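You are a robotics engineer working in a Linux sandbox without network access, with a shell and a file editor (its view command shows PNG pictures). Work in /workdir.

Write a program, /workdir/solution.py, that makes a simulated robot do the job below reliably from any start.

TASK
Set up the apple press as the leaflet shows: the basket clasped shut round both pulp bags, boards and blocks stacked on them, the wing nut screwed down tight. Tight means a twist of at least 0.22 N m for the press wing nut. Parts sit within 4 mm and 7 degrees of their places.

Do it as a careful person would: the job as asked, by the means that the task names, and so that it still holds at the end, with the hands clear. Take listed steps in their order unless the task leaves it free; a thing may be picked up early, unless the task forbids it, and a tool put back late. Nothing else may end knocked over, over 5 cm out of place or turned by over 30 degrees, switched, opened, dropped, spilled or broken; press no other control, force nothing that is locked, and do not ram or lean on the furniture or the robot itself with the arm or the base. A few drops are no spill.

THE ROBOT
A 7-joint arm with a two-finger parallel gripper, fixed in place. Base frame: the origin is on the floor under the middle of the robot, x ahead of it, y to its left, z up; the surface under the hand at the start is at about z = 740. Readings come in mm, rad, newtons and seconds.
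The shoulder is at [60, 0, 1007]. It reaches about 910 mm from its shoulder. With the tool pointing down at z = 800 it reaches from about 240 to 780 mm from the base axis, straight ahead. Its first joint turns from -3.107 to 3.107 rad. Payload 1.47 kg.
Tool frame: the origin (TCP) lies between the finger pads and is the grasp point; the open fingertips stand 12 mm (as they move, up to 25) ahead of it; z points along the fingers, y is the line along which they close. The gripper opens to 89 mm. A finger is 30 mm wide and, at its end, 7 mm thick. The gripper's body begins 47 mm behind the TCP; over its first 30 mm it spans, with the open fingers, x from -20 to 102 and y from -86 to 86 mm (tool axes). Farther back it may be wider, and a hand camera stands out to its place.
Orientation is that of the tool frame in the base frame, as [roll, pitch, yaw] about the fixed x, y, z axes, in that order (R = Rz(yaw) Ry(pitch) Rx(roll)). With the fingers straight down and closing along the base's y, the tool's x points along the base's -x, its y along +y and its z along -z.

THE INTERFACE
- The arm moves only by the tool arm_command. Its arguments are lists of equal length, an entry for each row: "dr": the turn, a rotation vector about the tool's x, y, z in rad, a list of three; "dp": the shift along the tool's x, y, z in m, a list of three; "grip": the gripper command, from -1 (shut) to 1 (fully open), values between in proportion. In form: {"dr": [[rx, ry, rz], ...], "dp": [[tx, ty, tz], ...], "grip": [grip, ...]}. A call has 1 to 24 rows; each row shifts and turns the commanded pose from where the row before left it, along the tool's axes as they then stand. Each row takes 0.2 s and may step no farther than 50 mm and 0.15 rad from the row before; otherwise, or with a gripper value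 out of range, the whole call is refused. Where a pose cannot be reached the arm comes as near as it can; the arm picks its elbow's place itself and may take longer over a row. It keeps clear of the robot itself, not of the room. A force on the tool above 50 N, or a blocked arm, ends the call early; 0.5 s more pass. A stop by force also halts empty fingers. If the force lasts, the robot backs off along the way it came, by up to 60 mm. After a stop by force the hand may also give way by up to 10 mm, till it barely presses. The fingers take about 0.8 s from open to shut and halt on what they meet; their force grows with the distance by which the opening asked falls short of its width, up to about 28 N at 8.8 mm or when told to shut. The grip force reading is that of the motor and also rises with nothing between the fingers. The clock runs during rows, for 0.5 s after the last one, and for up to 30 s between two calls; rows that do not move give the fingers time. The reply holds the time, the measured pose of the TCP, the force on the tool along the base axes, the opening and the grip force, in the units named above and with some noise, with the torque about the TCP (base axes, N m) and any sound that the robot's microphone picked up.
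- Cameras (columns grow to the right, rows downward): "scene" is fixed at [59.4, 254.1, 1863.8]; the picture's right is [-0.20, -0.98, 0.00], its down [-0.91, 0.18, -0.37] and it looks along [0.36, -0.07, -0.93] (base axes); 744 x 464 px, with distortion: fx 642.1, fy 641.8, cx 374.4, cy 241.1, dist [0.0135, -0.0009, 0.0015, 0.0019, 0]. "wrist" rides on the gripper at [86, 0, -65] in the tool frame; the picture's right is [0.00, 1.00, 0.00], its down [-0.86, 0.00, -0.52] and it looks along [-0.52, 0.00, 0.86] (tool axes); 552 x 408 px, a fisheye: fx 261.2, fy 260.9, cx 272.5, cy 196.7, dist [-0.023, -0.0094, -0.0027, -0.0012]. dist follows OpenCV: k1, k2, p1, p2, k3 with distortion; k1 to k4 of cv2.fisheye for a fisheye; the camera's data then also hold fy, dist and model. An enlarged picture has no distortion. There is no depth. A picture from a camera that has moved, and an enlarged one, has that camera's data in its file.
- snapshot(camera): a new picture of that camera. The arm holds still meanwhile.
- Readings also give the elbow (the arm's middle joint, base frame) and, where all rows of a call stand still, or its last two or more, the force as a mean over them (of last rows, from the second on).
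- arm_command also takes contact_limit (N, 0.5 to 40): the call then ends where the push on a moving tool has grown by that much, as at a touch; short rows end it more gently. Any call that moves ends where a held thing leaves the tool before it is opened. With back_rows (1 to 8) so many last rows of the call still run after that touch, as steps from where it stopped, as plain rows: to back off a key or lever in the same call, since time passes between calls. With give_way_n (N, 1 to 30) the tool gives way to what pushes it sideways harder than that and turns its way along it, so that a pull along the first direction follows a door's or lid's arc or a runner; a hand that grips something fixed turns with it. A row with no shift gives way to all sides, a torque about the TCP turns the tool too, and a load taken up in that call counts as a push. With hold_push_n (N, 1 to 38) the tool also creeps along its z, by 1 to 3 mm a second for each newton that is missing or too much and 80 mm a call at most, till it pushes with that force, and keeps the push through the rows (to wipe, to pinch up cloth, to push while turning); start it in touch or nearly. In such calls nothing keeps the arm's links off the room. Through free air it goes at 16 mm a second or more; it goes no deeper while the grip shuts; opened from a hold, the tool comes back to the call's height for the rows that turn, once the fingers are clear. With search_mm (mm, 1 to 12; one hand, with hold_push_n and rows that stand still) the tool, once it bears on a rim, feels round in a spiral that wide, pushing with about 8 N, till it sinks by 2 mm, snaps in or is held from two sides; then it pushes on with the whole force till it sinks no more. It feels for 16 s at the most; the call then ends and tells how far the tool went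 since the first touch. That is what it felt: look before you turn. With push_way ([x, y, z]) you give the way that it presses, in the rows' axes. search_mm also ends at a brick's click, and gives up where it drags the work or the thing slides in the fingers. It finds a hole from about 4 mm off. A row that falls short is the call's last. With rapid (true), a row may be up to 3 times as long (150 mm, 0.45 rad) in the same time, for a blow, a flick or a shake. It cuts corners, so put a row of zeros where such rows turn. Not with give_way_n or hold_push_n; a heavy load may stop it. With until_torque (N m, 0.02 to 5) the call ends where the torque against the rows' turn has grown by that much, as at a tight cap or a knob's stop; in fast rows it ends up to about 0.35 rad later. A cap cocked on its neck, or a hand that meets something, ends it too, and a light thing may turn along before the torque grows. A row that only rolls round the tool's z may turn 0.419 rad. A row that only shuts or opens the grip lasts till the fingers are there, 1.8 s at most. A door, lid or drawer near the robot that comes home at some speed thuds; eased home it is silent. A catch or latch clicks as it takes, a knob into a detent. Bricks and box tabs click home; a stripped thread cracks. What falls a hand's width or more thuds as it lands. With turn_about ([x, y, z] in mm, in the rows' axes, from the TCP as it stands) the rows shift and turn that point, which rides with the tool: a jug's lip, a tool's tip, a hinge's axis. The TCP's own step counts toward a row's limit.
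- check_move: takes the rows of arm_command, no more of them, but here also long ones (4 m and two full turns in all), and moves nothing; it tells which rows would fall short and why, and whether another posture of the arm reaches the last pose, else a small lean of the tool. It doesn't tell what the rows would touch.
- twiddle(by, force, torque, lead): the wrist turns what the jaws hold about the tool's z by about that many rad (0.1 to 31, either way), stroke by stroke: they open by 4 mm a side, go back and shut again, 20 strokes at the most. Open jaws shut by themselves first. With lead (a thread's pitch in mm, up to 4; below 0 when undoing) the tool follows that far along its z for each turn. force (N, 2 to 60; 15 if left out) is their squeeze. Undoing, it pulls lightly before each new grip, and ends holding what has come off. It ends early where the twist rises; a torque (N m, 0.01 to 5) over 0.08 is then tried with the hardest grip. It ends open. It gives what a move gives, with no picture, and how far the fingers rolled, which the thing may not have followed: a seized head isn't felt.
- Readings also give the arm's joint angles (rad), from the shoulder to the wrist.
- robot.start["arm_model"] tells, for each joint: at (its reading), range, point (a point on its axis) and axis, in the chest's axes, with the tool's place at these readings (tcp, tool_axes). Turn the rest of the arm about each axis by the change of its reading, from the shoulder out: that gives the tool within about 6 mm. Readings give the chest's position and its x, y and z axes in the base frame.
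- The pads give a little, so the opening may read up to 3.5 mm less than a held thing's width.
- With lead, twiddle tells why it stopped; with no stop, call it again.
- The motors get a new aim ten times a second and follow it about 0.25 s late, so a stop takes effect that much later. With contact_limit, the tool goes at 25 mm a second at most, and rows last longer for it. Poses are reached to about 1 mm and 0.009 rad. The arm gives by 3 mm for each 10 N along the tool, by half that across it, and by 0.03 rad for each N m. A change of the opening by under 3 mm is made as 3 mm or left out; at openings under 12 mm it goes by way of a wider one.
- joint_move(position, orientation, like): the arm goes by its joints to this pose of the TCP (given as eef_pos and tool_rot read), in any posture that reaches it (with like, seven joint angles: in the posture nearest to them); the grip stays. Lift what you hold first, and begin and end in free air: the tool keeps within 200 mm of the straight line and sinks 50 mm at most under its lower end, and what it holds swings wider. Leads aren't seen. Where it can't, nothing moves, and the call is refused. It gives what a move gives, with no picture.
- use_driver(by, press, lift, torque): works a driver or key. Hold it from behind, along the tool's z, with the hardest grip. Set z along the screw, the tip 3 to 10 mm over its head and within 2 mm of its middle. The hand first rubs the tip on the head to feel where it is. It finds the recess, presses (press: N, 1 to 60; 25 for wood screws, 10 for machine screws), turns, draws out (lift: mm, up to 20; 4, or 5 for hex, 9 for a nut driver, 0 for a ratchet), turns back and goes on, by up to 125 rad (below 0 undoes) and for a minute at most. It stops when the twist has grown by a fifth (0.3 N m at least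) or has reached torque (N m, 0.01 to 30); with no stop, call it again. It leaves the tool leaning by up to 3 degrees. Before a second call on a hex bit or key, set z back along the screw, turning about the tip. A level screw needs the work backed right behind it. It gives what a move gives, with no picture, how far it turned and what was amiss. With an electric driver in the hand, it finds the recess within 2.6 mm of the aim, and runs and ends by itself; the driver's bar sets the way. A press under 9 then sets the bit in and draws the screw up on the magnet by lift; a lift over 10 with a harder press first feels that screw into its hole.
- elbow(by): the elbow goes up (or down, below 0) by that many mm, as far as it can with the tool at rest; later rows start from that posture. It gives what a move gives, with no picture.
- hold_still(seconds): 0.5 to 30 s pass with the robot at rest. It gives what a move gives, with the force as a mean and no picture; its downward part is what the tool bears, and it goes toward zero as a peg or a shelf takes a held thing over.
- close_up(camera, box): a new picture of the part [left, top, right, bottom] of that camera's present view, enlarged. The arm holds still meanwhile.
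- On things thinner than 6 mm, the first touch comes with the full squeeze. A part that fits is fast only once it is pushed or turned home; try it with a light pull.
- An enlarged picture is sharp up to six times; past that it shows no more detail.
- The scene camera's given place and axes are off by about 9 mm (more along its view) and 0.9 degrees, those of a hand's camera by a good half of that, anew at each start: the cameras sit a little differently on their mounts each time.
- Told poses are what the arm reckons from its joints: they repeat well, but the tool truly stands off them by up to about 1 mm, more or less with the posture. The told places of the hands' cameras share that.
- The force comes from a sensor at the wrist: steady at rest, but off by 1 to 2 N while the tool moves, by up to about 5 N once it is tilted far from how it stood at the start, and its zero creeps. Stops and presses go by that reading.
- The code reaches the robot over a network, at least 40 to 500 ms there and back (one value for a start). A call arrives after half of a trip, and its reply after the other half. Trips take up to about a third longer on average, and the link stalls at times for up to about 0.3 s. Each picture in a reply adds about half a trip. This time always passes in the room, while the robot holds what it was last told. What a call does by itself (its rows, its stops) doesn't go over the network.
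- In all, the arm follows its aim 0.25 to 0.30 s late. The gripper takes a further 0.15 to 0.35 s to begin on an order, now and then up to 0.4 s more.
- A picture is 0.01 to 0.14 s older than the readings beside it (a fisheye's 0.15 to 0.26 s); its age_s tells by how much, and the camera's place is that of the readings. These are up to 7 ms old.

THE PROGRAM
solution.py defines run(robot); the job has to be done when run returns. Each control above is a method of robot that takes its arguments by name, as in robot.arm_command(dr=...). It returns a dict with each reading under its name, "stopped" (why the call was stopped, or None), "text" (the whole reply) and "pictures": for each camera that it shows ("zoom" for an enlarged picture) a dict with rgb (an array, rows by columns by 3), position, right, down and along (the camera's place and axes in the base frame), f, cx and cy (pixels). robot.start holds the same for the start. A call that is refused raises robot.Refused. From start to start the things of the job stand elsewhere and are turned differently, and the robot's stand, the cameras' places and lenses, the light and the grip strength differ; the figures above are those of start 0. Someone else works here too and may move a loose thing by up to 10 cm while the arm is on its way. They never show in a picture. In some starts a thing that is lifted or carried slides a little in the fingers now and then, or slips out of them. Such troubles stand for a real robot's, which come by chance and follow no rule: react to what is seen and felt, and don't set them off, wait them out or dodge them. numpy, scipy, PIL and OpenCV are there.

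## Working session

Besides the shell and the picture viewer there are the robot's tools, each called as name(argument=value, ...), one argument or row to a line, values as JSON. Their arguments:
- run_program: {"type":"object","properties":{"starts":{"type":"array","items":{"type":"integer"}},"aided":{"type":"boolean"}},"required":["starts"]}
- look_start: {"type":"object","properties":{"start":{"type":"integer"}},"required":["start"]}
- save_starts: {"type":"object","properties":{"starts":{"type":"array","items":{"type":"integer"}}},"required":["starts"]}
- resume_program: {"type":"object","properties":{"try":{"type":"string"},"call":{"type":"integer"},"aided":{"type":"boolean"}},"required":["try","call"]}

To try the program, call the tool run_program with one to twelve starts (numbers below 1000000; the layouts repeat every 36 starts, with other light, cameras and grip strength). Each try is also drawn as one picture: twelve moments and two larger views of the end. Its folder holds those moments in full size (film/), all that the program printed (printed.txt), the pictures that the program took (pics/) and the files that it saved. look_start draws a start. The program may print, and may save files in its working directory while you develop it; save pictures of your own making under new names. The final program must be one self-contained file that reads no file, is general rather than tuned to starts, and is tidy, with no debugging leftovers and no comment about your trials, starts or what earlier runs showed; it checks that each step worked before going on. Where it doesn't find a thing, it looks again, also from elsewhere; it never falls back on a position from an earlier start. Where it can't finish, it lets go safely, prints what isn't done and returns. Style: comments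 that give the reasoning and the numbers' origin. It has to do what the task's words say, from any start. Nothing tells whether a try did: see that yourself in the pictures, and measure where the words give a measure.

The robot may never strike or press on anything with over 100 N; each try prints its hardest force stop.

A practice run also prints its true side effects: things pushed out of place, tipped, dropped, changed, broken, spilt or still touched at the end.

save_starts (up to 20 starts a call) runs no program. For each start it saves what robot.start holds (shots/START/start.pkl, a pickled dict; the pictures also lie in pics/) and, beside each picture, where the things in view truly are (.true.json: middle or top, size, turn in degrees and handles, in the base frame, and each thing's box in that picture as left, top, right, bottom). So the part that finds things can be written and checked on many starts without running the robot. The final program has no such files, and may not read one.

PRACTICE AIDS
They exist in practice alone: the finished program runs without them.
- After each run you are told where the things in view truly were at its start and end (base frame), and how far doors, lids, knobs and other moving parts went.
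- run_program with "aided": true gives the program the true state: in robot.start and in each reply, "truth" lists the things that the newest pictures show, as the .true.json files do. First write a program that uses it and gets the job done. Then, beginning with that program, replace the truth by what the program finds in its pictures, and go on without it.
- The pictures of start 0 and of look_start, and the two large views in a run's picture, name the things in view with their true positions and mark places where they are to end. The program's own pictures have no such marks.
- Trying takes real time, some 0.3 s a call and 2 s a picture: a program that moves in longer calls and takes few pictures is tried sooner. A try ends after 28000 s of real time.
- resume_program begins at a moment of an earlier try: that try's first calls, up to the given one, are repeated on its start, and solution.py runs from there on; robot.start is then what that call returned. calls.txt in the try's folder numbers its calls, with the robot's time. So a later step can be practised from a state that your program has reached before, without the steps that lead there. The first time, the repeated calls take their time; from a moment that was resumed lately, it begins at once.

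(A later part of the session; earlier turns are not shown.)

```bash
cd /workdir; cat src/e_eyes.py | sed -n 1,152p; sed -n '/^class Fit/,$p' src/c_vision.py; cat dev/ov.py
```

```text
from d_arm import *  # build: drop


# ---------------------------------------------------------------- the hand camera

WOOD, IRON, BLACK, STEEL, BARE = range(5)
TABLE = 740.0


def ramp(value, none, full):
    return np.clip((value - none) / (full - none), 0, 1)


def table_colour(views, like=None):
    """The usual tones of the table round the spots under the camera, of all that shows there in a colour like that."""
    tones = []
    for view in views:
        around = np.mgrid[-240:241:10, -240:241:10].reshape(2, -1).T + view.T[:2, 3]
        pixels = view.pixels(apply(inv(view.T), level(around[norm(around, axis=1) > 330], TABLE)))
        column, row = pixels[view.holds(pixels)].astype(int).T
        tones.append(view.tones[row, column])
    tones = np.concatenate(tones)
    if like is None:
        # The table is less red than the floor beside it and than nearly all things on it.
        like = np.median(tones[tones[:, 1] < np.percentile(tones[:, 1], 40)], axis=0)
    tones = tones[norm(tones[:, 1:] - like[1:], axis=1) < 0.15]
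    return np.median(tones, axis=0) if len(tones) > 100 else like


def materials(view):
    """Per pixel, how far it looks like each material, judged against the bare table's tones."""
    light, red, blue = np.moveaxis(view.tones - view.bare, 2, 0)
    # In these units bags are 0.4 warmer than the table and wood 0.5 to 1; red paint is 0.8 redder or
    # more and the boards 0.5; the plate is 0.8 darker and, unlike a shadow, 0.35 cooler.
    warm, iron = red - blue, ramp(red, 0.55, 0.8)
    cool = ramp(warm, -0.08, -0.22)
    return np.dstack([ramp(warm, 0.12, 0.3) * (1 - iron), iron, ramp(light, -0.3, -0.55) * cool,
                      np.maximum(cool, ramp(light, 0.2, 0.35) * (warm < 0.15)) * (light > -0.4),
                      ramp(np.abs(warm + 0.04), 0.3, 0.2)]).astype(np.float32)


def term(view, shape, place, screens=()):
    """A Fit term from poses in the base frame: place(x) for the shape, (shape, pose) pairs for the screens."""
    back = inv(view.T)
    return view, shape, lambda x: back @ place(x), [(other, back @ U) for other, U in screens]


def settle(views, shape, T, others=(), slide=4.0, twist=5.0, widely=False):
    """Fits a thing that rests on a level support, within about slide mm and twist degrees: (pose, Fit)."""
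    pivot = apply(T, shape.middle)

    def moved(x):
        return nudged(T, pivot, (x[0], x[1], 0), (0, 0, rad(x[2])))

    task = ([term(view, shape, moved, others) for view in views], [slide, slide, twist],
            2.5 * max(slide, rad(twist) * shape.radius / 2))
    fit = fit_widely(*task, 3) if widely else Fit(*task)
    return moved(fit.x), fit


class Eyes:
    """Takes pictures with the hand camera and learns how it truly sits on its mount."""

    def __init__(self, robot, arm):
        self.robot, self.arm = robot, arm
        self.mount = inv(arm.T) @ View(robot.start["pictures"]["wrist"]).told
        self.nudge, self.bare, self.fingers = np.eye(4), None, []
        self.first = self._view(robot.start["pictures"]["wrist"])
        self.bare = table_colour([self.first])

    def _view(self, picture):
        view = View(picture)
        # The told places of camera and TCP differ by about 1 mm, and it is the TCP's that moves go by.
        view.tool, view.gap = pose(self.arm.T[:3, 3], (view.told @ inv(self.mount))[:3, :3]), self.arm.gap
        view.told = view.tool @ self.mount
        view.number = KEEP({**picture, 'arm': self.arm.T}, view.gap)  # build: drop
        return self.frame(view)

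    def frame(self, view):
        """Gives a view its true camera pose as far as known, a mask of what the hand covers, and its materials."""
        fingers, palm = jaws(view.gap)
        view.T = view.told @ self.nudge
        view.covered = cv2.dilate(view.silhouette(fingers + palm, inv(self.mount @ self.nudge)), np.ones((7, 7)))
        view.bare = self.bare if view.fisheye is None else table_colour([view], self.bare)
        view.materials = materials(view)
        return view

    def look(self):
        return self._view(self.robot.snapshot(camera="wrist")["pictures"]["wrist"])

    def zoom(self, points):
        """An enlarged picture of points in the base frame, with a border of 12 fisheye pixels."""
        size = np.array(self.first.rgb.shape[1::-1])
        pixels = self.first.pixels(apply(inv(self.arm.T @ self.mount @ self.nudge), points)).clip(0, size)
        # Nothing shows below the palm's edge.
        palm = self.first.pixels(apply(inv(self.mount @ self.nudge), [(25, 0, -47)]))[0, 1]
        pixels[:, 1] = np.minimum(pixels[:, 1], palm)
        # Enlarging is sharp up to six times, that is down to a box of 92 pixels.
        half = np.clip(np.ptp(pixels, axis=0).max() / 2 + 12, 46, 180)
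        middle = ((pixels.min(0) + pixels.max(0)) / 2).clip(half, size - half)
        return self._view(self.robot.close_up(camera="wrist", box=np.r_[middle - half, middle + half].astype(int).tolist())
                          ["pictures"]["zoom"])

    def facing(self, target, yaw, tilt, distance):
        """The tool pose that has the target in the middle of the picture, that far from the camera."""
        R = pointing(yaw, tilt)
        return pose(target - R @ apply(self.mount, (0, 0, distance)), R)

    def _finger_terms(self, nudge):
        return [(view, shape, lambda x: inv(self.mount @ nudge(x)), ()) for view, shape in self.fingers]

    def calibrate_on_fingers(self):
        """Finds the camera's place on the hand from the fingers at three openings."""
        for gap in (16, 44, FULL_GAP):
            fingers, palm = jaws(self.arm.jaws(gap))
            view = self.zoom(apply(self.arm.T, np.concatenate(fingers)))
            view.covered[:] = 0
            self.fingers.append((view, Shape([(layer, DARK) for layer in fingers], fillers=palm, step=1.5)))
        # The mount is off by about 5 mm and half a degree; along the view it may be several times that.
        starts = [pose((0, 0, z)) for z in (-21, -14, -7, 0, 7, 14, 21)]
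        fits = [Fit(self._finger_terms(lambda x: start @ pose(x[:3], x[3:])), [4, 4, 4, 0.006, 0.006, 0.006], 12)
                for start in starts]
        start, fit = max(zip(starts, fits), key=lambda entry: entry[1].support)
        self.nudge = start @ pose(fit.x[:3], fit.x[3:])
        LOG("fingers", self.nudge[:3, 3], turn_of(self.nudge) * 200, f"{fit.support:.2f}")  # build: drop

    def calibrate_on_pan(self, views, T, fine):
        """Finds the camera's turn from views of the pan, whose height is known; returns its pose and the Fit.

        The focal length may be off by up to 1 %, which acts like a stretch along the line of sight.
        Turning and stretching about the fingertips leaves what they have shown untouched.
        """
        nudge, pivot = self.nudge, apply(inv(self.mount @ self.nudge), 20 * UP)

        def turned(x):
            return nudge @ pose(pivot + x[:3], x[3:6]) @ np.diag([1, 1, 1 + x[6], 1]) @ pose(-pivot)

        def moved(x):
            return shifted(T, (*x[7:9], 0)) @ flat(0, 0, 0, x[9])

        terms = [(view, SHAPE["pan"], lambda x, view=view: inv(view.told @ turned(x)) @ moved(x), ()) for view in views]
        if fine:
            fit = Fit(terms + self._finger_terms(turned), [0.2, 0.2, 0.5, 0.003, 0.003, 0.003, 0.003, 1, 1, 0.012], 3)
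        else:
            # The fingers tell least about the camera's nod, so the search starts from three of those.
            fit = max((Fit(terms, [0.01, 0.01, 0.01, 0.008, 0.008, 0.004, 0.005, 5, 5, 0.001], 15, nod * np.eye(10)[3])
                       for nod in (-0.015, 0, 0.015)), key=lambda fit: fit.support)
        self.nudge = turned(fit.x)
        for view in views:
            self.frame(view)
        LOG("pan", self.nudge[:3, 3], turn_of(self.nudge) * 200, f"f {norm(self.nudge[:3, 2]) * 100 - 100:.2f}", moved(fit.x)[:3, 3], f"{np.degrees(yaw_of(moved(fit.x))):.1f} {fit.support:.2f}")  # build: drop
        return moved(fit.x), fit
class Fit:
    """Matches shapes to pictures by moving some parameters x, which are expected near 0.

    Each term is (view, shape, place, screens): place(x) is the shape's pose in that camera's frame.
    spread tells how far each parameter may be off; reach how far that may move an edge, in mm.
    A random search over the edge strengths picks the right edges, then least squares settles on them.
    """

    def __init__(self, terms, spread, reach, start=0.0):
        self.terms, self.spread = terms, np.asarray(spread, float)
        self.x = np.zeros(len(spread)) + start
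        self.support, self.count = 0.0, 0.0
        self.error = self.spread.copy()
        for share in (1.0, 0.4) if reach > 3 else (1.0,):
            self._search(reach * share, share)
        for width in (0.9, 0.6, 0.5):
            self._settle(width)
        found = [edges for edges, _ in self._read(1.5)]
        if found:
            self.count = sum(edges.weight.sum() for edges in found)
            self.support = sum(edges.support() for edges in found) / self.count

    def _read(self, reach):
        """Each term's edges and how they move, in pixels per spread of each parameter."""
        read = []
        for view, shape, place, screens in self.terms:
            edges = Edges(view, shape, place(self.x), screens, reach)
            if len(edges.points):
                slopes = [edges.shifts(place(self.x + 0.01 * step)) * 100 for step in np.diag(self.spread)]
                read.append((edges, np.array(slopes).T))
        return read

    def _search(self, reach, share):
        read = self._read(reach)
        if not read:
            return
        total = sum(edges.weight.sum() for edges, _ in read)
        chance = np.random.default_rng(0)
        size = len(self.x)
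        best = np.zeros((1, size))
        for narrowing in (1, 0.6, 0.35, 0.2, 0.1):
            tries = np.r_[best, best[chance.integers(len(best), size=700)]
                          + share * narrowing * chance.normal(size=(700, size))]
            score = -0.004 * ((tries + self.x / self.spread) ** 2).sum(1)
            for edges, slopes in read:
                blur = max(0.8, 0.2 * reach * narrowing * np.median(edges.scale))
                steps = np.arange(-edges.span, edges.span + 1)
                bell = np.exp(-0.5 * ((steps[:, None] - steps) / blur) ** 2).astype(np.float32)
                gain = np.pad(np.minimum(edges.strength.astype(np.float32) @ bell, 1), ((0, 0), (1, 1)))
                column = np.clip(np.rint(tries @ slopes.T).astype(int) + edges.span + 1, 0, 2 * edges.span + 2)
                score += gain[np.arange(len(gain)), column] @ edges.weight / total
            best = tries[np.argsort(-score)[:20]]
        self.x = self.x + best[0] * self.spread

    def _settle(self, width):
        slopes, misses, weights, widths = [], [], [], []
        for edges, slope in self._read(3 * width):
            offset, strength = edges.nearest(width)
            slopes.append(slope / edges.scale[:, None])
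            misses.append(offset / edges.scale)
            weights.append(edges.weight * strength)
            widths.append(np.maximum(width, 1 / edges.scale))
        if not slopes:
            return
        slopes, misses, weights, widths = map(np.concatenate, (slopes, misses, weights, widths))
        step = np.zeros(len(self.x))
        for _ in range(5):
            # Neighbouring points err alike, so each counts as a measurement good to only 0.7 mm.
            weight = weights / (1 + ((misses - slopes @ step) / widths) ** 2) ** 2 / 0.7 ** 2
            normal = slopes.T @ (slopes * weight[:, None]) + np.eye(len(step))
            step = np.linalg.solve(normal, slopes.T @ (weight * misses) - self.x / self.spread)
        self.x = self.x + step * self.spread
        self.error = np.sqrt(np.diag(inv(normal))) * self.spread


def fit_widely(terms, spread, reach, wider):
    """A Fit, or one with the spread wider by these factors where that matches clearly better."""
    near, far = Fit(terms, spread, reach), Fit(terms, np.multiply(spread, wider), 2.5 * reach)
    return far if far.support > near.support + 0.04 else near
from dv import *
def fits(run):
    out={}
    with open(f'/workdir/runs/{run}/fits.pks','rb') as f:
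        while True:
            try: d=pickle.load(f); out[d['n']]=d
            except EOFError: return out
def view_of(run,n,P=None,F=None):
    P=P or stream(run); F=F or fits(run); f=Fake(run); f.pics=P; e=Eyes(f,f); e.nudge=F[min(F,key=lambda k:abs(k-n))]['nudge']; f.gap=P[n]['gap']; f.T=P[n].get('arm',View(P[n]).told@inv(e.mount)); return e._view(P[n]),e
if __name__=='__main__':
    run=sys.argv[1]; P=stream(run); F=fits(run); ims=[]; up=float(sys.argv[2])
    for a in sys.argv[3:]:
        n=int(a.rstrip('r')); v,e=view_of(run,n,P,F); im=cv2.resize(bright(v.rgb,.8),None,fx=up,fy=up,interpolation=cv2.INTER_CUBIC)
        if n in F and not a.endswith('r'):
            th=[(SHAPE[k],inv(v.T)@T) for k,T in F[n]['things'] if k!='stand']
            for i,(sh,T) in enumerate(th): im=draw(v,sh,T,th[:i]+th[i+1:],up=up,img=im)
        cv2.putText(im,str(n),(5,20),0,.7,(255,0,0),2); ims.append(im)
    mont(ims,'/workdir/tmp/a.png',min(len(ims),max(1,int(1700/552/up))))
```

```bash
cd /workdir/dev; OMP_NUM_THREADS=1 python ov.py 037_start3 1 120 121 121r; n=$(grep -n "^==" ../runs/037_start3/log.txt | tail -1 | cut -d: -f1); sed -n "$n,\$p" ../runs/037_start3/log.txt | sed -n 12,30p | cut -c1-150
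```

```text
    882.1 [ 323.8 -116.1  771.7] F [ 0.1 -0.1  0.7] T [2. 6. 1.] gap 24.2 q3,7 [-1.5 -1.5]  
  resting [-1.7  0.  -0.1] [-0.3  0.1 -0.2] 0.52
    #118 err block [-0.5 -1.6 -2. ] y-0.1 lean 0.0/0
    884.7 [ 323.2 -116.2  801.2] F [ 0.  -0.1  0.1] T [1. 4. 1.] gap 24.2 q3,7 [-1.4 -1.6]  
    888.7 [397.   15.5 836.2] F [0.  0.1 0.2] T [-2.  2.  0.] gap 24.2 q3,7 [-1.3 -1. ]  
  press [551.   53.2 738.9] [ 0.7 -0.4  0.4  0. ] 0.50 n309
    892.6 [490.4  83.2 956.1] F [ 0.1 -0.   0.1] T [-1. -1.  0.] gap 24.2 q3,7 [-1.3 -0.9]  
  held [ 0.1 -0.   0.3 -0.  -0.3 -0.1] 0.66 n132
  press [550.1  53.6 739. ] [-0.1  0.   0.5  0. ] 0.48 n1518
    #120 err block [-0.4 -2.3 -1.8] y-0.1 lean 0.4/1 pan [-0.9 -1.2 -1. ] y-0.1 lean 0.0/0
    895.9 [530.3  81.3 947.5] F [ 0.2 -0.1  0. ] T [ 4. -1.  0.] gap 24.2 q3,7 [-1.5 -0.9]  
  held [  4.7  -0.    8.8  -0.  -10.9  -0.1] 0.66 n176
  press [550.   54.  739.6] [-0.2  0.4  1.1  0.1] 0.51 n1563
    #121 err block [-0.4  3.2 -6. ] y0.2 lean 11.1/0 pan [-1.  -0.9 -0.4] y-0.1 lean 0.0/0
    898.2 [528.8  73.6 955.9] F [-0.8  4.5 -0.1] T [-1.  2.  7.] gap 24.2 q3,7 [-1.5 -1. ]  
  held [-0.4 -0.   0.5 -0.  -0.1  0.1] 0.67 n160
  press [549.8  54.  739.1] [-0.2  0.   0.6  0.1] 0.54 n1506
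    #122 err block [-0.9  4.  -5.8] y-0.1 lean 0.3/12 pan [-1.2 -0.9 -0.9] y-0.1 lean 0.0/0
    900.8 [528.9  73.1 956. ] F [-1.5  7.8 -0.2] T [ 3.  2. 13.] gap 24.2 q3,7 [-1.5 -1. ]  
```

View /workdir/tmp/a.png

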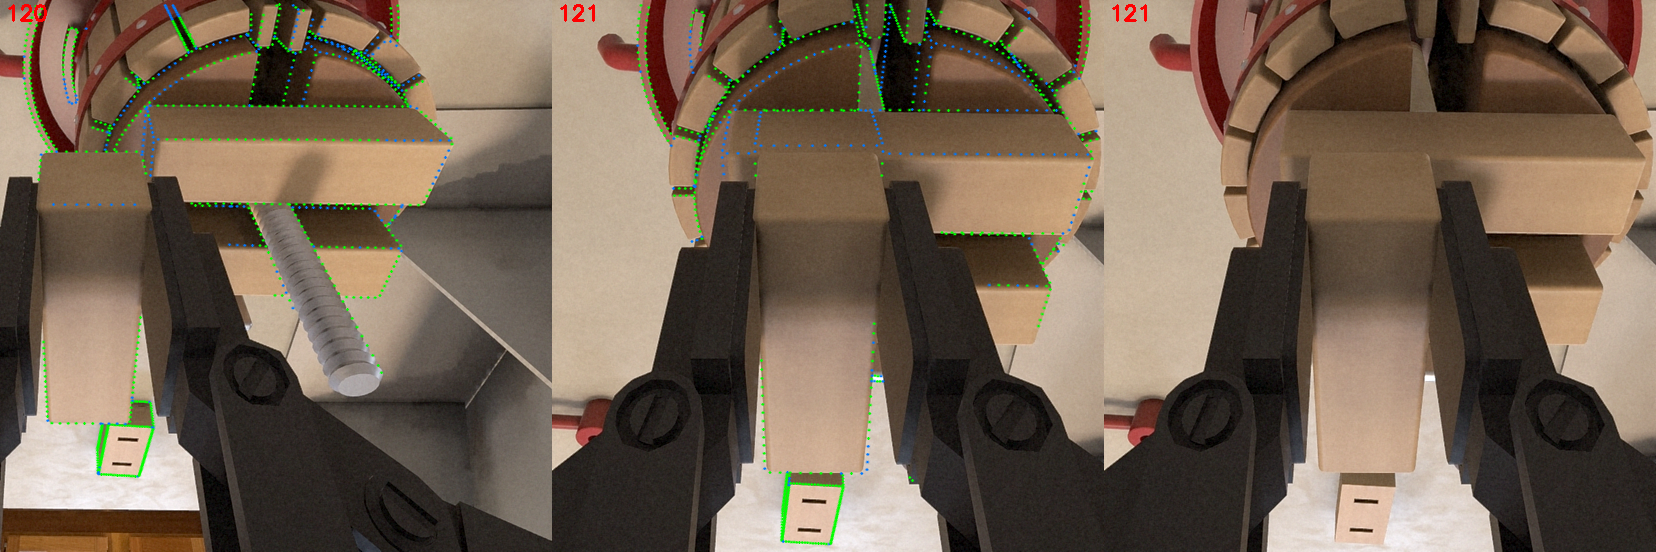

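```bash
cd /workdir; n=$(grep -n "^== " runs/037_start23/log.txt | tail -1 | cut -d: -f1); sed -n "$n,\$p" runs/037_start23/log.txt | sed -n '14,60p' | cut -c1-200; grep -n "^== " runs/037_start23/log.txt | tail -6;  grep -n "above 50\|block.*arm\|force on" runs/037_start23/log.txt | grep -v "changed by" | cut -c1-220
```

```text
    #145 err block [-1.1 -0.7 -1. ] y0.0 lean 0.2/0
    1133.7 [ 488.  -222.3  801.6] F [ 0.1  0.1 -0.6] T [-3.  3.  0.] gap 24.1 q3,7 [-1.6 -2.4]  
    1137.4 [ 439.1 -166.4  834.5] F [ 0.3  0.  -0.6] T [-2.  5. -1.] gap 24.1 q3,7 [-1.7 -1.4]  
  press [457.8 -13.2 739.2] [-1.   0.6 -0.3  0.1] 0.62 n329
    1142.3 [398.9 -42.5 956.9] F [ 0.2  0.3 -0.4] T [-6.  5.  0.] gap 24.1 q3,7 [-2.2  0.4]  
  held [ 0.1 -0.1  0.1  0.  -0.  -0.1] 0.77 n149
  press [459.  -14.4 740.1] [ 0.2 -0.6  0.6  0.1] 0.56 n1543
    #147 err block [ 0.1  1.  -1.3] y-0.2 lean 0.3/0 pan [0.  0.3 0.1] y0.1 lean 0.0/0
    1145.9 [438.8 -41.3 948. ] F [ 0.5  0.2 -0.6] T [-5.  5.  0.] gap 24.1 q3,7 [-2.1  0.4]  
  held [ 0.1  0.  -0.2  0.   0.1  0. ] 0.76 n177
  press [459.3 -14.5 740.2] [ 0.3 -0.1  0.7  0.1] 0.51 n1396
    #148 err block [-0.1  1.  -1.2] y0.3 lean 0.2/0 pan [0.3 0.2 0.2] y0.1 lean 0.0/0
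    1148.5 [438.7 -41.4 948. ] F [ 0.3  0.2 -0.7] T [-3.  7.  0.] gap 24.1 q3,7 [-2.1  0.4]  
    1151.0 [438.8 -41.6 937.3] F [ 0.3  0.2 -0.7] T [-6.  7. -1.] gap 24.1 q3,7 [-2.1  0.4]  
  lowered [-0.4 -0.1 -0.3] drop 0.8 False
    1152.8 [438.9 -41.6 937.3] F [ 0.4  0.1 -0.3] T [-2.  4. -1.] gap 29.9 q3,7 [-2.1  0.4]  
    1154.5 [438.6 -42.  966.7] F [ 0.5  0.2 -0.2] T [-4.  9. -1.] gap 29.9 q3,7 [-2.2  0.4]  
    1158.0 [ 456.6   51.4 1024.7] F [ 0.4  0.4 -0.1] T [-7.  7. -2.] gap 29.9 q3,7 [-2.3  0.7]  
  press [458.9 -15.2 740.3] [-0.3 -0.7  0.7  0.1] 0.68 n1171
  seated [-0.  -0.6 -0.9  0.2 -0.   0.1] 0.61 n679
    #150 err block [-0.1  0.5 -1.1] y0.1 lean 0.2/0 pan [-0.1 -0.5  0.3] y0.0 lean 0.0/0
checkpoint 430
    1164.3 [ 249.1  217.9 1046. ] F [ 0.2 -0.1 -0.1] T [0. 4. 0.] gap 29.9 q3,7 [-2.8 -0.5] out of reach, approached as far as the arm can {'out of reach, approached as far as the arm can': "row 17 (r
LOST pan Blocked('the hand found no free way')
    1166.1 [ 249.2  217.3 1075.9] F [ 0.   0.  -0.2] T [-1.  0. -1.] gap 29.9 q3,7 [-2.8 -0.5]  
    1168.2 [ 249.2  217.3 1075.8] F [-0.  0. -0.] T [-3.  2. -2.] gap 88.7 q3,7 [-2.8 -0.5]  
    1172.0 [ 343.5  184.2 1030.4] F [ 0.3  0.  -0.3] T [-7.  9. -1.] gap 88.7 q3,7 [-2.3 -0.2]  
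    1177.1 [ 314.7  293.1 1030.9] F [ 0.5  0.1 -0.4] T [-3.  9.  0.] gap 88.7 q3,7 [-2.3 -1. ]  
    1182.1 [ 202.1  306.  1030.9] F [ 0.3  0.  -0.4] T [-3.  6. -1.] gap 88.7 q3,7 [-2.6 -2.2]  
  press [459.9 -14.8 739.7] [ 0.9  0.4  0.2 -0. ] 0.42 n616
checkpoint 439
    1188.6 [ 133.6  330.7 1034.1] F [ 0.4 -0.2 -0.2] T [2. 8. 2.] gap 88.7 q3,7 [-2.8 -1.7] out of reach, approached as far as the arm can {'out of reach, approached as far as the arm can': "row 7 (ro
LOST pan Blocked('the hand found no free way')
    1190.3 [ 133.8  330.6 1064.6] F [ 0.2  0.  -0.5] T [-1.  5.  0.] gap 88.7 q3,7 [-2.8 -1.7]  
    1191.7 [ 133.8  330.6 1064.4] F [ 0.3  0.  -0.5] T [-1.  4.  0.] gap 88.7 q3,7 [-2.8 -1.7]  
    1196.9 [ 232.1  345.1 1030.1] F [ 0.3  0.1 -0.4] T [-1.  6.  0.] gap 88.7 q3,7 [-2.5 -0.2]  
    1202.0 [ 155.1  427.9 1030.9] F [ 0.3  0.2 -0.5] T [ 1.  6. -1.] gap 88.7 q3,7 [-2.6 -1. ]  
    1205.6 [  96.9  404.6 1031.1] F [ 0.5  0.  -0.6] T [-2. 10.  0.] gap 88.7 q3,7 [-2.8 -1.7] out of reach, approached as far as the arm can {'out of reach, approached as far as the arm can': "row 9 
LOST pan Blocked('the hand found no free way')
    1207.4 [  97.6  404.7 1061.2] F [ 0.2  0.2 -0.5] T [-4.  5. -1.] gap 88.7 q3,7 [-2.8 -1.7]  
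    1208.7 [  97.6  404.7 1061. ] F [ 0.3  0.1 -0.4] T [-7.  4. -1.] gap 88.7 q3,7 [-2.8 -1.7]  
    1214.4 [ 193.6  432.6 1030.3] F [ 0.6  0.1 -0.5] T [-3.  5. -1.] gap 88.7 q3,7 [-2.5  0. ]  
    1219.3 [ 106.2  504.4 1030.4] F [ 0.3  0.  -0.5] T [ 0.  8. -1.] gap 88.7 q3,7 [-2.6 -0.8]  
    1222.9 [  47.3  470.4 1031.3] F [ 0.6  0.  -0.7] T [-1. 11. -1.] gap 88.7 q3,7 [-2.8 -1.4] out of reach, approached as far as the arm can {'out of reach, approached as far as the arm can': "row 9 
LOST pan Blocked('the hand found no free way')
    1224.6 [  47.3  471.  1057.9] F [ 0.3  0.1 -0.2] T [-4.  6. -1.] gap 88.7 q3,7 [-2.8 -1.4]  
    1226.0 [  47.3  470.9 1057.8] F [ 0.5  0.1 -0.4] T [-4.  8. -1.] gap 88.7 q3,7 [-2.8 -1.4]  
424:== block cost 1.2 drop 2 [-144.6   -0. ] [ 2. -0.] [-26.   0.  33.]
460:== block cost 2.0 drop 0 [90.2 -0. ] [92. -0.] [26. -0. 33.]
496:== fetch block [ 476.4 -243.7] cost 1.9 [  0.   0. -15.] [20.2 30. ]
527:== block cost 1.1 drop 1 [-92.7  -0. ] [91.9 -0. ] [-26.   0.  33.]
543:== block cost 1.1 drop 1 [-55.5   0. ] [-88.1  -0. ] [-26.  -0.  33.]
559:== block cost 1.2 drop 1 [60.2  0. ] [-88.1  -0. ] [-26.  -0.  33.]
626:    1253.0 [ -26.4  597.9 1025.5] F [-1.9  0.8 -1.1] T [-10. -11.  -2.] gap 88.7 q3,7 [-2.8 -0.1] stopped in row 13: the force on the tool passed its limit at 64 N (the readings  {'stops so far': '1, the hardest at 6
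630:    1258.2 [ -23.7  612.9 1019.6] F [-2.   1.1 -4.1] T [ -8. -21.  -2.] gap 88.7 q3,7 [-2.8  0.1] stopped in row 7: the force on the tool passed its limit at 82 N (the readings a {'the forearm leant on something, up 
632:    1259.5 [  -7.9  611.9 1048.3] F [-0.4  0.3 -0.9] T [-2. -2. -1.] gap 88.7 q3,7 [-2.7  0.1] stopped in row 1: the arm was blocked (forearm on the robot's body); the command {'the forearm leant on something, up to 
634:    1262.8 [   3.3  621.  1036. ] F [ 0.3 -0.8 -0.4] T [ 6.  5. -6.] gap 88.7 q3,7 [-2.7  0.2] stopped in row 6: the arm was blocked (forearm on the robot's body); the command {'the forearm leant on something, up to 
636:    1263.7 [   3.7  621.1 1035.8] F [ 0.2 -0.2 -0.5] T [ 4.  3. -1.] gap 88.7 q3,7 [-2.7  0.2] stopped in row 1: the arm was blocked (forearm on the robot's body); the command {'the forearm leant on something, up to 
638:    1266.7 [   5.4  622.2 1033.4] F [ 0.2  0.2 -0.3] T [-3.  3. -1.] gap 88.7 q3,7 [-2.7  0.3] stopped in row 4: the arm was blocked (forearm on the robot's body); the command {'the forearm leant on something, up to 
640:    1267.5 [   5.5  622.2 1033.3] F [-0.2 -0.6 -0.3] T [ 6. -1. -2.] gap 88.7 q3,7 [-2.7  0.3] stopped in row 1: the arm was blocked (forearm on the robot's body); the command {'the forearm leant on something, up to 
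642:    1270.4 [   6.2  623.2 1031.4] F [ 0.4 -0.4 -0.3] T [ 6.  4. -3.] gap 88.7 q3,7 [-2.7  0.3] stopped in row 4: the arm was blocked (forearm on the robot's body); the command {'the forearm leant on something, up to 
644:    1271.2 [   6.5  623.2 1031.3] F [ 0.1 -0.3 -0.3] T [ 5.  0. -3.] gap 88.7 q3,7 [-2.7  0.3] stopped in row 1: the arm was blocked (forearm on the robot's body); the command {'the forearm leant on something, up to 
646:    1274.1 [   7.3  623.2 1030.1] F [ 0.4  0.1 -0.5] T [-1.  6.  0.] gap 88.7 q3,7 [-2.7  0.3] stopped in row 4: the arm was blocked (forearm on the robot's body); the command {'the forearm leant on something, up to 
648:    1274.9 [   7.9  622.8 1030. ] F [-0.1  0.  -0.4] T [-1.  0. -1.] gap 88.7 q3,7 [-2.7  0.3] stopped in row 1: the arm was blocked (forearm on the robot's body); the command {'the forearm leant on something, up to 
650:    1277.2 [   7.9  622.7 1030. ] F [ 0.2  0.  -0.5] T [0. 4. 0.] gap 88.7 q3,7 [-2.7  0.3] stopped in row 1: the arm was blocked (forearm on the robot's body); the command {'the forearm leant on something, up to 15 
652:    1278.9 [   7.3  622.9 1030.8] F [ 0.3  0.2 -0.5] T [-2.  5.  0.] gap 88.7 q3,7 [-2.7  0.3] stopped in row 1: the arm was blocked; the commanded pose is now the measured on {'the forearm leant on something, up to 
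```

```bash
cd /workdir; sed -n 425,432p runs/037_start23/calls.txt | cut -c1-300; grep "out of reach" runs/037_start23/log.txt | head -1 | cut -c100-900; for r in runs/037*; do echo $r $(grep -o "q3,7 \[ *[-0-9.]*" $r/log.txt | sed 's/.*\[ *//' | awk 'NR%18==0{printf "%s ",$1}'); done
```

```text
425 1151.0 s arm_command
426 1152.8 s arm_command
427 1154.5 s arm_command
428 1154.7 s close_up
429 1158.0 s arm_command
430 1158.2 s close_up
431 1164.3 s arm_command
432 1166.1 s arm_command
reach, approached as far as the arm can {'out of reach, approached as far as the arm can': "row 17 (row 17: the arm would meet the robot's body; short by 9.0 mm and 0.052 rad)"}
runs/037_start0 0.5 0.8 1.8 1.8 1.4 1.7 1.8 1.9 2.5 2.3 1.3 0.4 0.2 0. -0.1 0. 0.1 0.1 0.1 0.1
runs/037_start13 0.4 0.3 1.6 -0.1 0.1 -0.5 -0.3 0.4 0.8 -0.4 -0.6 -2.5 -2.3 -1.8 -1. -0.5 -0.2 -0.1 -0.1
runs/037_start19 0.5 0.7 1.3 1.1 1. 0.9 1.6 1.7 0.4 0.3 0.1 0. 0.2 -0.1 0.4 0.1 0.1 0. -0. -0.
runs/037_start2 0.4 0.2 -1.6 -1.5 -1.2 -0.5 -0.5 -0.5 -0.6 0.3 0.1 -0.1 -0. 0.2 -0.4 -0.6 -0.5 -2.1 -2. -1.5 -1.4 -2. -2. -2. -2.1
runs/037_start20 0.8 1.1 1.4 0.6 0.7 0.7 0.7 0.9 1.1 0.4 0.2 0.4 0.5 0.7 0.9
runs/037_start21 0.9 1.2 1.6 0.4 0.5 2.2 2. 2.1 2. 2.1 2.1 2.3 1.4 0.2 0.4 0.5 1.
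runs/037_start22 0.9 0.9 0.7 1.1 0.8 0.7 0.6 1.6 2.1 2.6 2.4 2.7 2.1 0.6 0.6 0.6 0.5 0.4 0.6 0.1 0.5 0.1 0.1
runs/037_start23 0.4 0.8 1.1 0.9 0.2 -0. 0.4 -0.8 -1.7 -0.6 -0.9 -0.8 -1.2 -2.4 -1.6 -2.8 -2.6 -2.7
runs/037_start3 0.5 -0.2 -0.1 -0.9 -0.7 -1.9 -0.8 -0.8 -0.4 -0.3 -0. -0.4 -1.4 -1.4 -1.2 0.4
```

View /workdir/runs/037_start23/film.png

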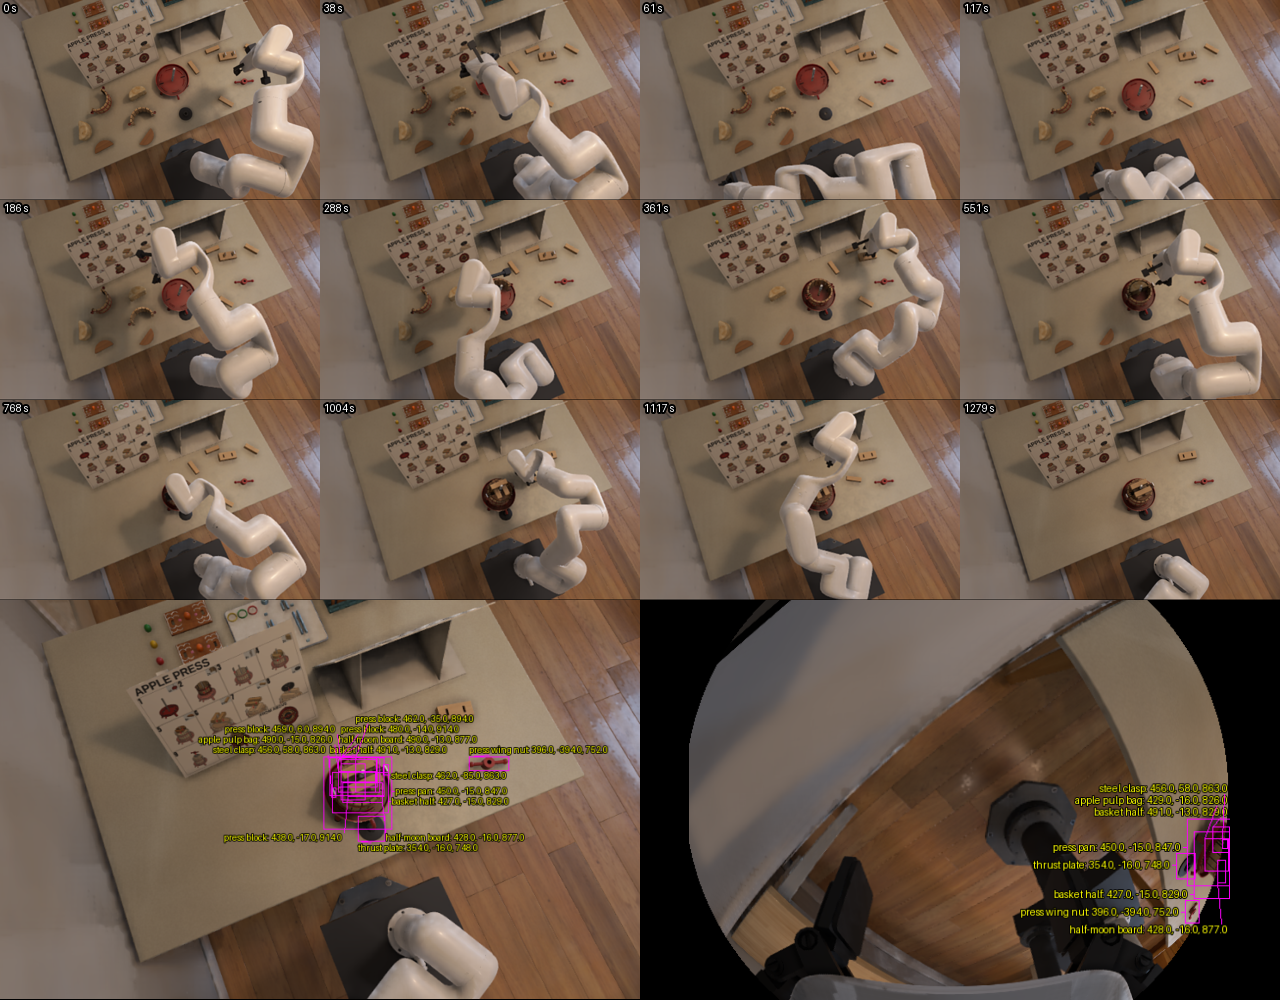

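```bash
cd /workdir; cat src/f_find.py; cat dev/t25.py
```

```text
from e_eyes import *  # build: drop


# ---------------------------------------------------------------- finding things

MATERIAL = dict(pan=IRON, basket=WOOD, bag=WOOD, holder=WOOD, board=WOOD, nut=IRON, plate=BLACK, block=WOOD, clasp=STEEL)
CELL = 2.5


class Thing:
    """Something on the table. A clasp knows the holder that it stands in, and a part of the press its seat."""

    def __init__(self, kind, T, holder=None):
        self.kind, self.shape, self.T, self.holder, self.seat = kind, SHAPE[kind], T, holder, None

    @property
    def middle(self):
        return apply(self.T, self.shape.middle)

    @property
    def bulk(self):
        return BULK[self.kind], self.T

    def hides(self, eye, other):
        """The share of another thing that lies behind this one, seen from eye."""
        back = inv(self.T)
        return BULK[self.kind].hides(apply(back, eye), apply(back @ other.T, other.shape.probes[::5])).mean()


def slices(shape, rest):
    """(height, mask) for cuts through a resting shape, near its top and foot if it is tall, round its middle."""
    corners, middle = apply(rest, shape.corners), apply(rest, shape.middle)
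    half = int(norm((corners - middle)[:, :2], axis=1).max() / CELL) + 5
    grid = np.mgrid[-half:half + 1, -half:half + 1].reshape(2, -1).T * CELL + middle[:2]
    heights = np.arange(corners[:, 2].min() + 1, corners[:, 2].max(), 2.0)
    masks = np.zeros((len(heights), len(grid)), np.float32)
    for mask, height in zip(masks, heights):
        points = apply(inv(rest), level(grid, height))
        for faces in shape.faces:
            mask[(points @ faces[:, :3].T + faces[:, 3]).max(1) < 0] = 1
    broad = np.flatnonzero(masks.sum(1) > 0.6 * masks.sum(1).max())
    ends = (broad[0], broad[-1]) if broad[-1] - broad[0] > 12 else (broad[-1],)
    return [(heights[k], masks[k].reshape(2 * half + 1, -1)) for k in ends]


class Chart:
    """What several views agree to lie over each cell of a patch of the table, at any height."""

    def __init__(self, views, table, low, high):
        self.views, self.table, self.low, self.high = views, table, np.array(low, float), high
        self.size = tuple(((np.array(high) - low) / CELL).astype(int))
        self.grid = np.indices(self.size).reshape(2, -1).T * CELL + self.low
        self.layers, self.region = {}, np.ones(self.size, bool)

    def table_top(self):
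        """The cells of the largest bare area, with the gaps that things on it leave filled in."""
        bare = cv2.morphologyEx((self.layer(0)[..., BARE] > 0.6).astype(np.uint8), cv2.MORPH_OPEN, np.ones((7, 7)))
        _, labels, stats, _ = cv2.connectedComponentsWithStats(bare)
        top = np.pad(labels == 1 + stats[1:, cv2.CC_STAT_AREA].argmax(), 50)
        # A closing by 110 mm spans the pan.
        grown = cv2.distanceTransform((~top).astype(np.uint8), cv2.DIST_L2, 5) < 110 / CELL
        return (cv2.distanceTransform(grown.astype(np.uint8), cv2.DIST_L2, 5) > 105 / CELL)[50:-50, 50:-50]

    def leave_out(self, pan, stands):
        """Leaves out the pan, and what lies under or behind the stands, where print and shadows mimic parts."""
        self.region &= (norm(self.grid - pan.T[:2, 3], axis=1) > 92).reshape(self.size)
        for stand in stands:
            local = apply(inv(stand.T), level(self.grid, self.table))[:, :2]
            behind = local[:, 1] > 0 if inv(stand.T)[1, 3] < 0 else local[:, 1] < 194
            self.region &= ~(behind & (np.abs(local[:, 0]) < 230)).reshape(self.size)

    def layer(self, height):
        """The materials at that height over the table; steep, near views count most, since they see tops."""
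        height = 5 * round(height / 5)
        if height not in self.layers:
            total, weights = 0, 1e-3
            for view in self.views:
                points = level(self.grid, self.table + height)
                pixels = view.pixels(apply(inv(view.T), points))
                steep = (view.T[2, 3] - points[:, 2]) / norm(points - view.T[:3, 3], axis=1)
                weight = (view.holds(pixels) * steep ** 6).reshape(*self.size, 1).astype(np.float32)
                column, row = np.rint(pixels).astype(int).clip(0, np.array(view.rgb.shape[1::-1]) - 1).T
                total = total + weight * view.materials[row, column].reshape(*self.size, -1)
                weights = weights + weight
            self.layers[height] = total / weights
        return self.layers[height]

    def candidates(self, kind, rest, count):
        """The best poses for a kind of thing: its material inside its outline, and not round it."""
        shape = BULK[kind]
        cuts, yaws = slices(shape, rest), range(0, 360, 8)
        scores = np.zeros((len(yaws), *self.size), np.float32)
        for height, inside in cuts:
            ring = cv2.dilate(inside, cv2.getStructuringElement(cv2.MORPH_ELLIPSE, (7, 7))) - inside
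            pattern = (inside / inside.sum() - 0.8 * ring / ring.sum()) / len(cuts)
            layer = self.layer(height)[..., MATERIAL[kind]].copy()
            for score, yaw in zip(scores, yaws):
                turned = cv2.warpAffine(pattern, cv2.getRotationMatrix2D((len(pattern) // 2,) * 2, yaw, 1), pattern.shape)
                score += cv2.filter2D(layer, -1, turned, borderType=cv2.BORDER_CONSTANT)
        best, found = scores.max(0), []
        peaks = np.argwhere((best == cv2.dilate(best, np.ones((9, 9)))) & (best > 0.25) & self.region)
        for i, j in sorted(peaks.tolist(), key=lambda peak: -best[peak[0], peak[1]])[:count]:
            turned = flat(0, 0, self.table, rad(yaws[scores[:, i, j].argmax()])) @ rest
            place = self.low + CELL * np.array([i, j]) - apply(turned, shape.middle)[:2]
            found.append(shifted(turned, (*place, 0)))
        return found


def contrast(thing, views, known):
    """The share of a thing's silhouette that shows its material, less the share of a rim round it."""
    sums = np.zeros((2, 2))
    for view in views:
        inside = view.silhouette(thing.bulk[0].solids, inv(view.T) @ thing.T)
        width = 2 * int(np.ceil(6 * view.f / norm(thing.middle - view.T[:3, 3]))) + 1
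        rim = cv2.dilate(inside, np.ones((width, width))) - cv2.dilate(inside, np.ones((3, 3)))
        for other in known:
            if norm(other.middle - thing.middle) < 180 + other.shape.radius:
                covered = view.silhouette(other.bulk[0].solids, inv(view.T) @ other.T) > 0
                rim[covered] = 0
                if other.kind == "stand" and other.hides(view.T[:3, 3], thing):
                    inside[covered] = 0
        for total, mask in zip(sums, (inside, rim)):
            values = view.materials[mask > view.covered, MATERIAL[thing.kind]]
            total += values.sum(), len(values)
    return (sums[:, 0] / (sums[:, 1] + 1)) @ (1, -1)


def rate(thing, views, known, **play):
    """Settles a thing on the edges in the views and tells how well it matches: over 1 if true, under 0.8 if not."""
    thing.T, fit = settle(views, thing.shape, thing.T, [other.bulk for other in known], **play)
    thing.why = contrast(thing, views, known), fit.support  # build: drop
    return contrast(thing, views, known) + 0.7 * fit.support


def steepest(views, place, count):
    """The views that show a place most nearly from above."""
    showing = [view for view in views if view.holds(view.pixels(apply(inv(view.T), [place])))[0]]
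    return sorted(showing, key=lambda view: norm(view.T[:2, 3] - place[:2]))[:count]


def crowded(thing, others, depth):
    """Whether a thing would lie that deep in one of the others."""
    return (any(norm(thing.middle - other.middle) < 15 for other in others)
            or clearance(thing.shape, thing.T, [other.bulk for other in others]) < -depth)


def pick_out(chart, wanted, known):
    """Things whose colour and edges both match and that lie clear of the known ones and of each other.

    wanted holds (kind, how many, the poses in which it may rest) triples.
    """
    rated = []
    for kind, count, rests in wanted:
        for T in [T for rest in rests for T in chart.candidates(kind, rest, 20)]:
            thing = Thing(kind, T)
            views = steepest(chart.views, thing.middle, 3)
            if views and not crowded(thing, known, 8) and contrast(thing, views, known) > 0.25:
                rated.append((rate(thing, views, known), thing))
    found, left = [], {kind: count for kind, count, _ in wanted}
    for rating, thing in sorted(rated, key=lambda entry: -entry[0]):
        if not crowded(thing, known + found, 3):
            LOG("  found" if left[thing.kind] and rating > 0.8 else "  passed", thing.kind, thing.middle, f"{np.degrees(yaw_of(thing.T)):.0f} lean {np.degrees(lean_of(thing.T)):.0f}", np.array(thing.why) * 100, round(rating, 2)) if rating > 0.65 else 0  # build: drop
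            if left[thing.kind] and rating > 0.8:
                left[thing.kind] -= 1
                found.append(thing)
    return found


def line_maps(view, blur):
    """For eight directions, how much more the edges near each pixel run that way than any other."""
    dx, dy = (cv2.Sobel(view.tones, cv2.CV_32F, *order) / 8 for order in ((1, 0), (0, 1)))
    doubled = cv2.GaussianBlur(np.dstack([(dx * dx - dy * dy).sum(2), 2 * (dx * dy).sum(2)]), (0, 0), 1.5)
    size = norm(doubled, axis=2)
    # Saturating low lets the faint rim of a foot plate count as much as print.
    strength = size / (size + 0.01 ** 2) * view.holds(np.indices(size.shape)[::-1].reshape(2, -1).T, 8).reshape(size.shape)
    angle = np.arctan2(doubled[..., 1], doubled[..., 0])
    maps = np.array([strength * np.maximum(0, -np.cos(angle - k * np.pi / 4)) ** 4 for k in range(8)], np.float32)
    return np.array([cv2.GaussianBlur(one, (0, 0), blur) for one in maps - maps.mean(0)])


def line_scores(views, maps, places, table):
    """For each (x, y, yaw) of a stand, how well the rims of its board and foot run along edges of the pictures."""
    rims = np.array([[(-210, 0, 2), (-210, 150, 264), (210, 150, 264), (210, 0, 2), (-210, 0, 2)],
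                     [(-210, 0, 2), (-210, 194, 2), (210, 194, 2), (210, 0, 2), (-210, 0, 2)]], float)
    runs = np.diff(rims, axis=1).reshape(-1, 3)
    points = np.concatenate([rims[:, :-1].reshape(-1, 3) + share * runs for share in np.arange(0.1, 1, 0.16)])
    along = np.tile(runs / 200, (6, 1))
    cos, sin = np.cos(places[:, 2:]), np.sin(places[:, 2:])
    ends = [np.dstack([p[:, 0] * cos - p[:, 1] * sin + places[:, :1], p[:, 0] * sin + p[:, 1] * cos + places[:, 1:2],
                       p[:, 2] + table + 0 * cos]).reshape(-1, 3) for p in (points, points + along)]
    total = 0
    for view, lines in zip(views, maps):
        first, second = (view.pixels(apply(inv(view.T), end)) for end in ends)
        direction = np.rint(np.arctan2(*(second - first).T[::-1]) * 8 / np.pi).astype(int) % 8
        column, row = first.astype(int).clip(0, np.array(lines.shape[:0:-1]) - 1).T
        total = total + lines[direction, row, column] * view.holds(first)
    return total.reshape(len(places), -1).mean(1)


def find_stands(chart, views):
    """The two leaflet stands, which have the table's colour and so are found by their long edges alone."""
    shape, chance, found = SHAPE["stand"], np.random.default_rng(0), []
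    spots = chart.grid.reshape(*chart.size, 2)[::10, ::10][chart.region[::10, ::10]]
    spots = spots[norm(spots, axis=1) > 600]
    maps = {blur: [line_maps(view, blur) for view in views] for blur in (6, 4, 2.5, 1.5)}
    for _ in range(2):
        places = np.array([(*spot - apply(flat(0, 0, 0, yaw), shape.middle)[:2], yaw)
                           for spot in spots for yaw in rad(np.arange(0, 360, 6))])
        for blur, spread, keep in ((6, 0, 600), (4, 12, 300), (2.5, 6, 100), (1.5, 3, 16)):
            if spread:
                places = np.repeat(places, 20, axis=0)
                places += chance.normal(size=places.shape) * spread * np.array([1, 1, 0.005])
            scores = np.concatenate([line_scores(views, maps[blur], batch, chart.table)
                                     for batch in np.array_split(places, len(places) // 2000 + 1)])
            places = places[np.argsort(-scores)]
            # One survivor per neighbourhood keeps the candidates diverse.
            places = places[np.sort(np.unique(np.round(places / (50, 50, 0.25)), axis=0, return_index=True)[1])[:keep]]
        T, fit = max((settle(views, shape, flat(x, y, chart.table, yaw), slide=4, twist=1.5) for x, y, yaw in places),
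                     key=lambda entry: entry[1].support * np.sqrt(entry[1].count))
        LOG("  stand", T[:3, 3], f"{np.degrees(yaw_of(T)):.0f} {fit.support:.2f} {fit.count:.0f}")  # build: drop
        found.append(Thing("stand", T))
        # Two stands cannot overlap, and searching beside the first keeps it from crowding out the second.
        spots = spots[norm(spots - found[0].middle[:2], axis=1) > 380]
    return found


def turn_of_keys(views, T):
    """The pan's pose turned so that its keys lie where the views show least of the red floor."""
    keys = level(np.c_[np.r_[-72:-51:3, 54:73:3], np.zeros(14)], FLOOR)

    def redness(U):
        pixels = [view.pixels(apply(inv(view.T) @ U, keys)) for view in views]
        return np.mean([view.tones[row, column, :2].sum() for view, some in zip(views, pixels)
                        for column, row in some[view.holds(some)].astype(int)])

    return min((T @ flat(0, 0, 0, yaw) for yaw in rad(np.arange(-90, 90, 0.5))), key=redness)
from dv import *
import i_job,probe,ov,glob,re
from i_job import *
quiet(print)
run=sys.argv[1]; P=stream(run); F=ov.fits(run); ns=eval(sys.argv[2])
c=min(int(re.findall(r'ck(\d+)',f)[0]) for f in glob.glob(f'/workdir/runs/{run}/ck*.pkl'))
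job=probe.restore(None,run,c)
views=[ov.view_of(run,n,P,F)[0] for n in ns]
print([(n,v.fisheye is not None,v.bare.round(2)) for n,v in zip(ns,views)][:9])
ch=job.chart(views); ch.leave_out(job.pan,job.stands)
L=ch.layer(20); im=np.dstack([L[...,WOOD],L[...,IRON]+.25*ch.region,L[...,BLACK]+.25*ch.region]).clip(0,1)
im=cv2.resize((im[::-1,::-1]*255).astype(np.uint8),None,fx=1.2,fy=1.2)
mont([im]+[bright(v.rgb,.8) for v in views[:3]],'/workdir/tmp/a.png',2)
```

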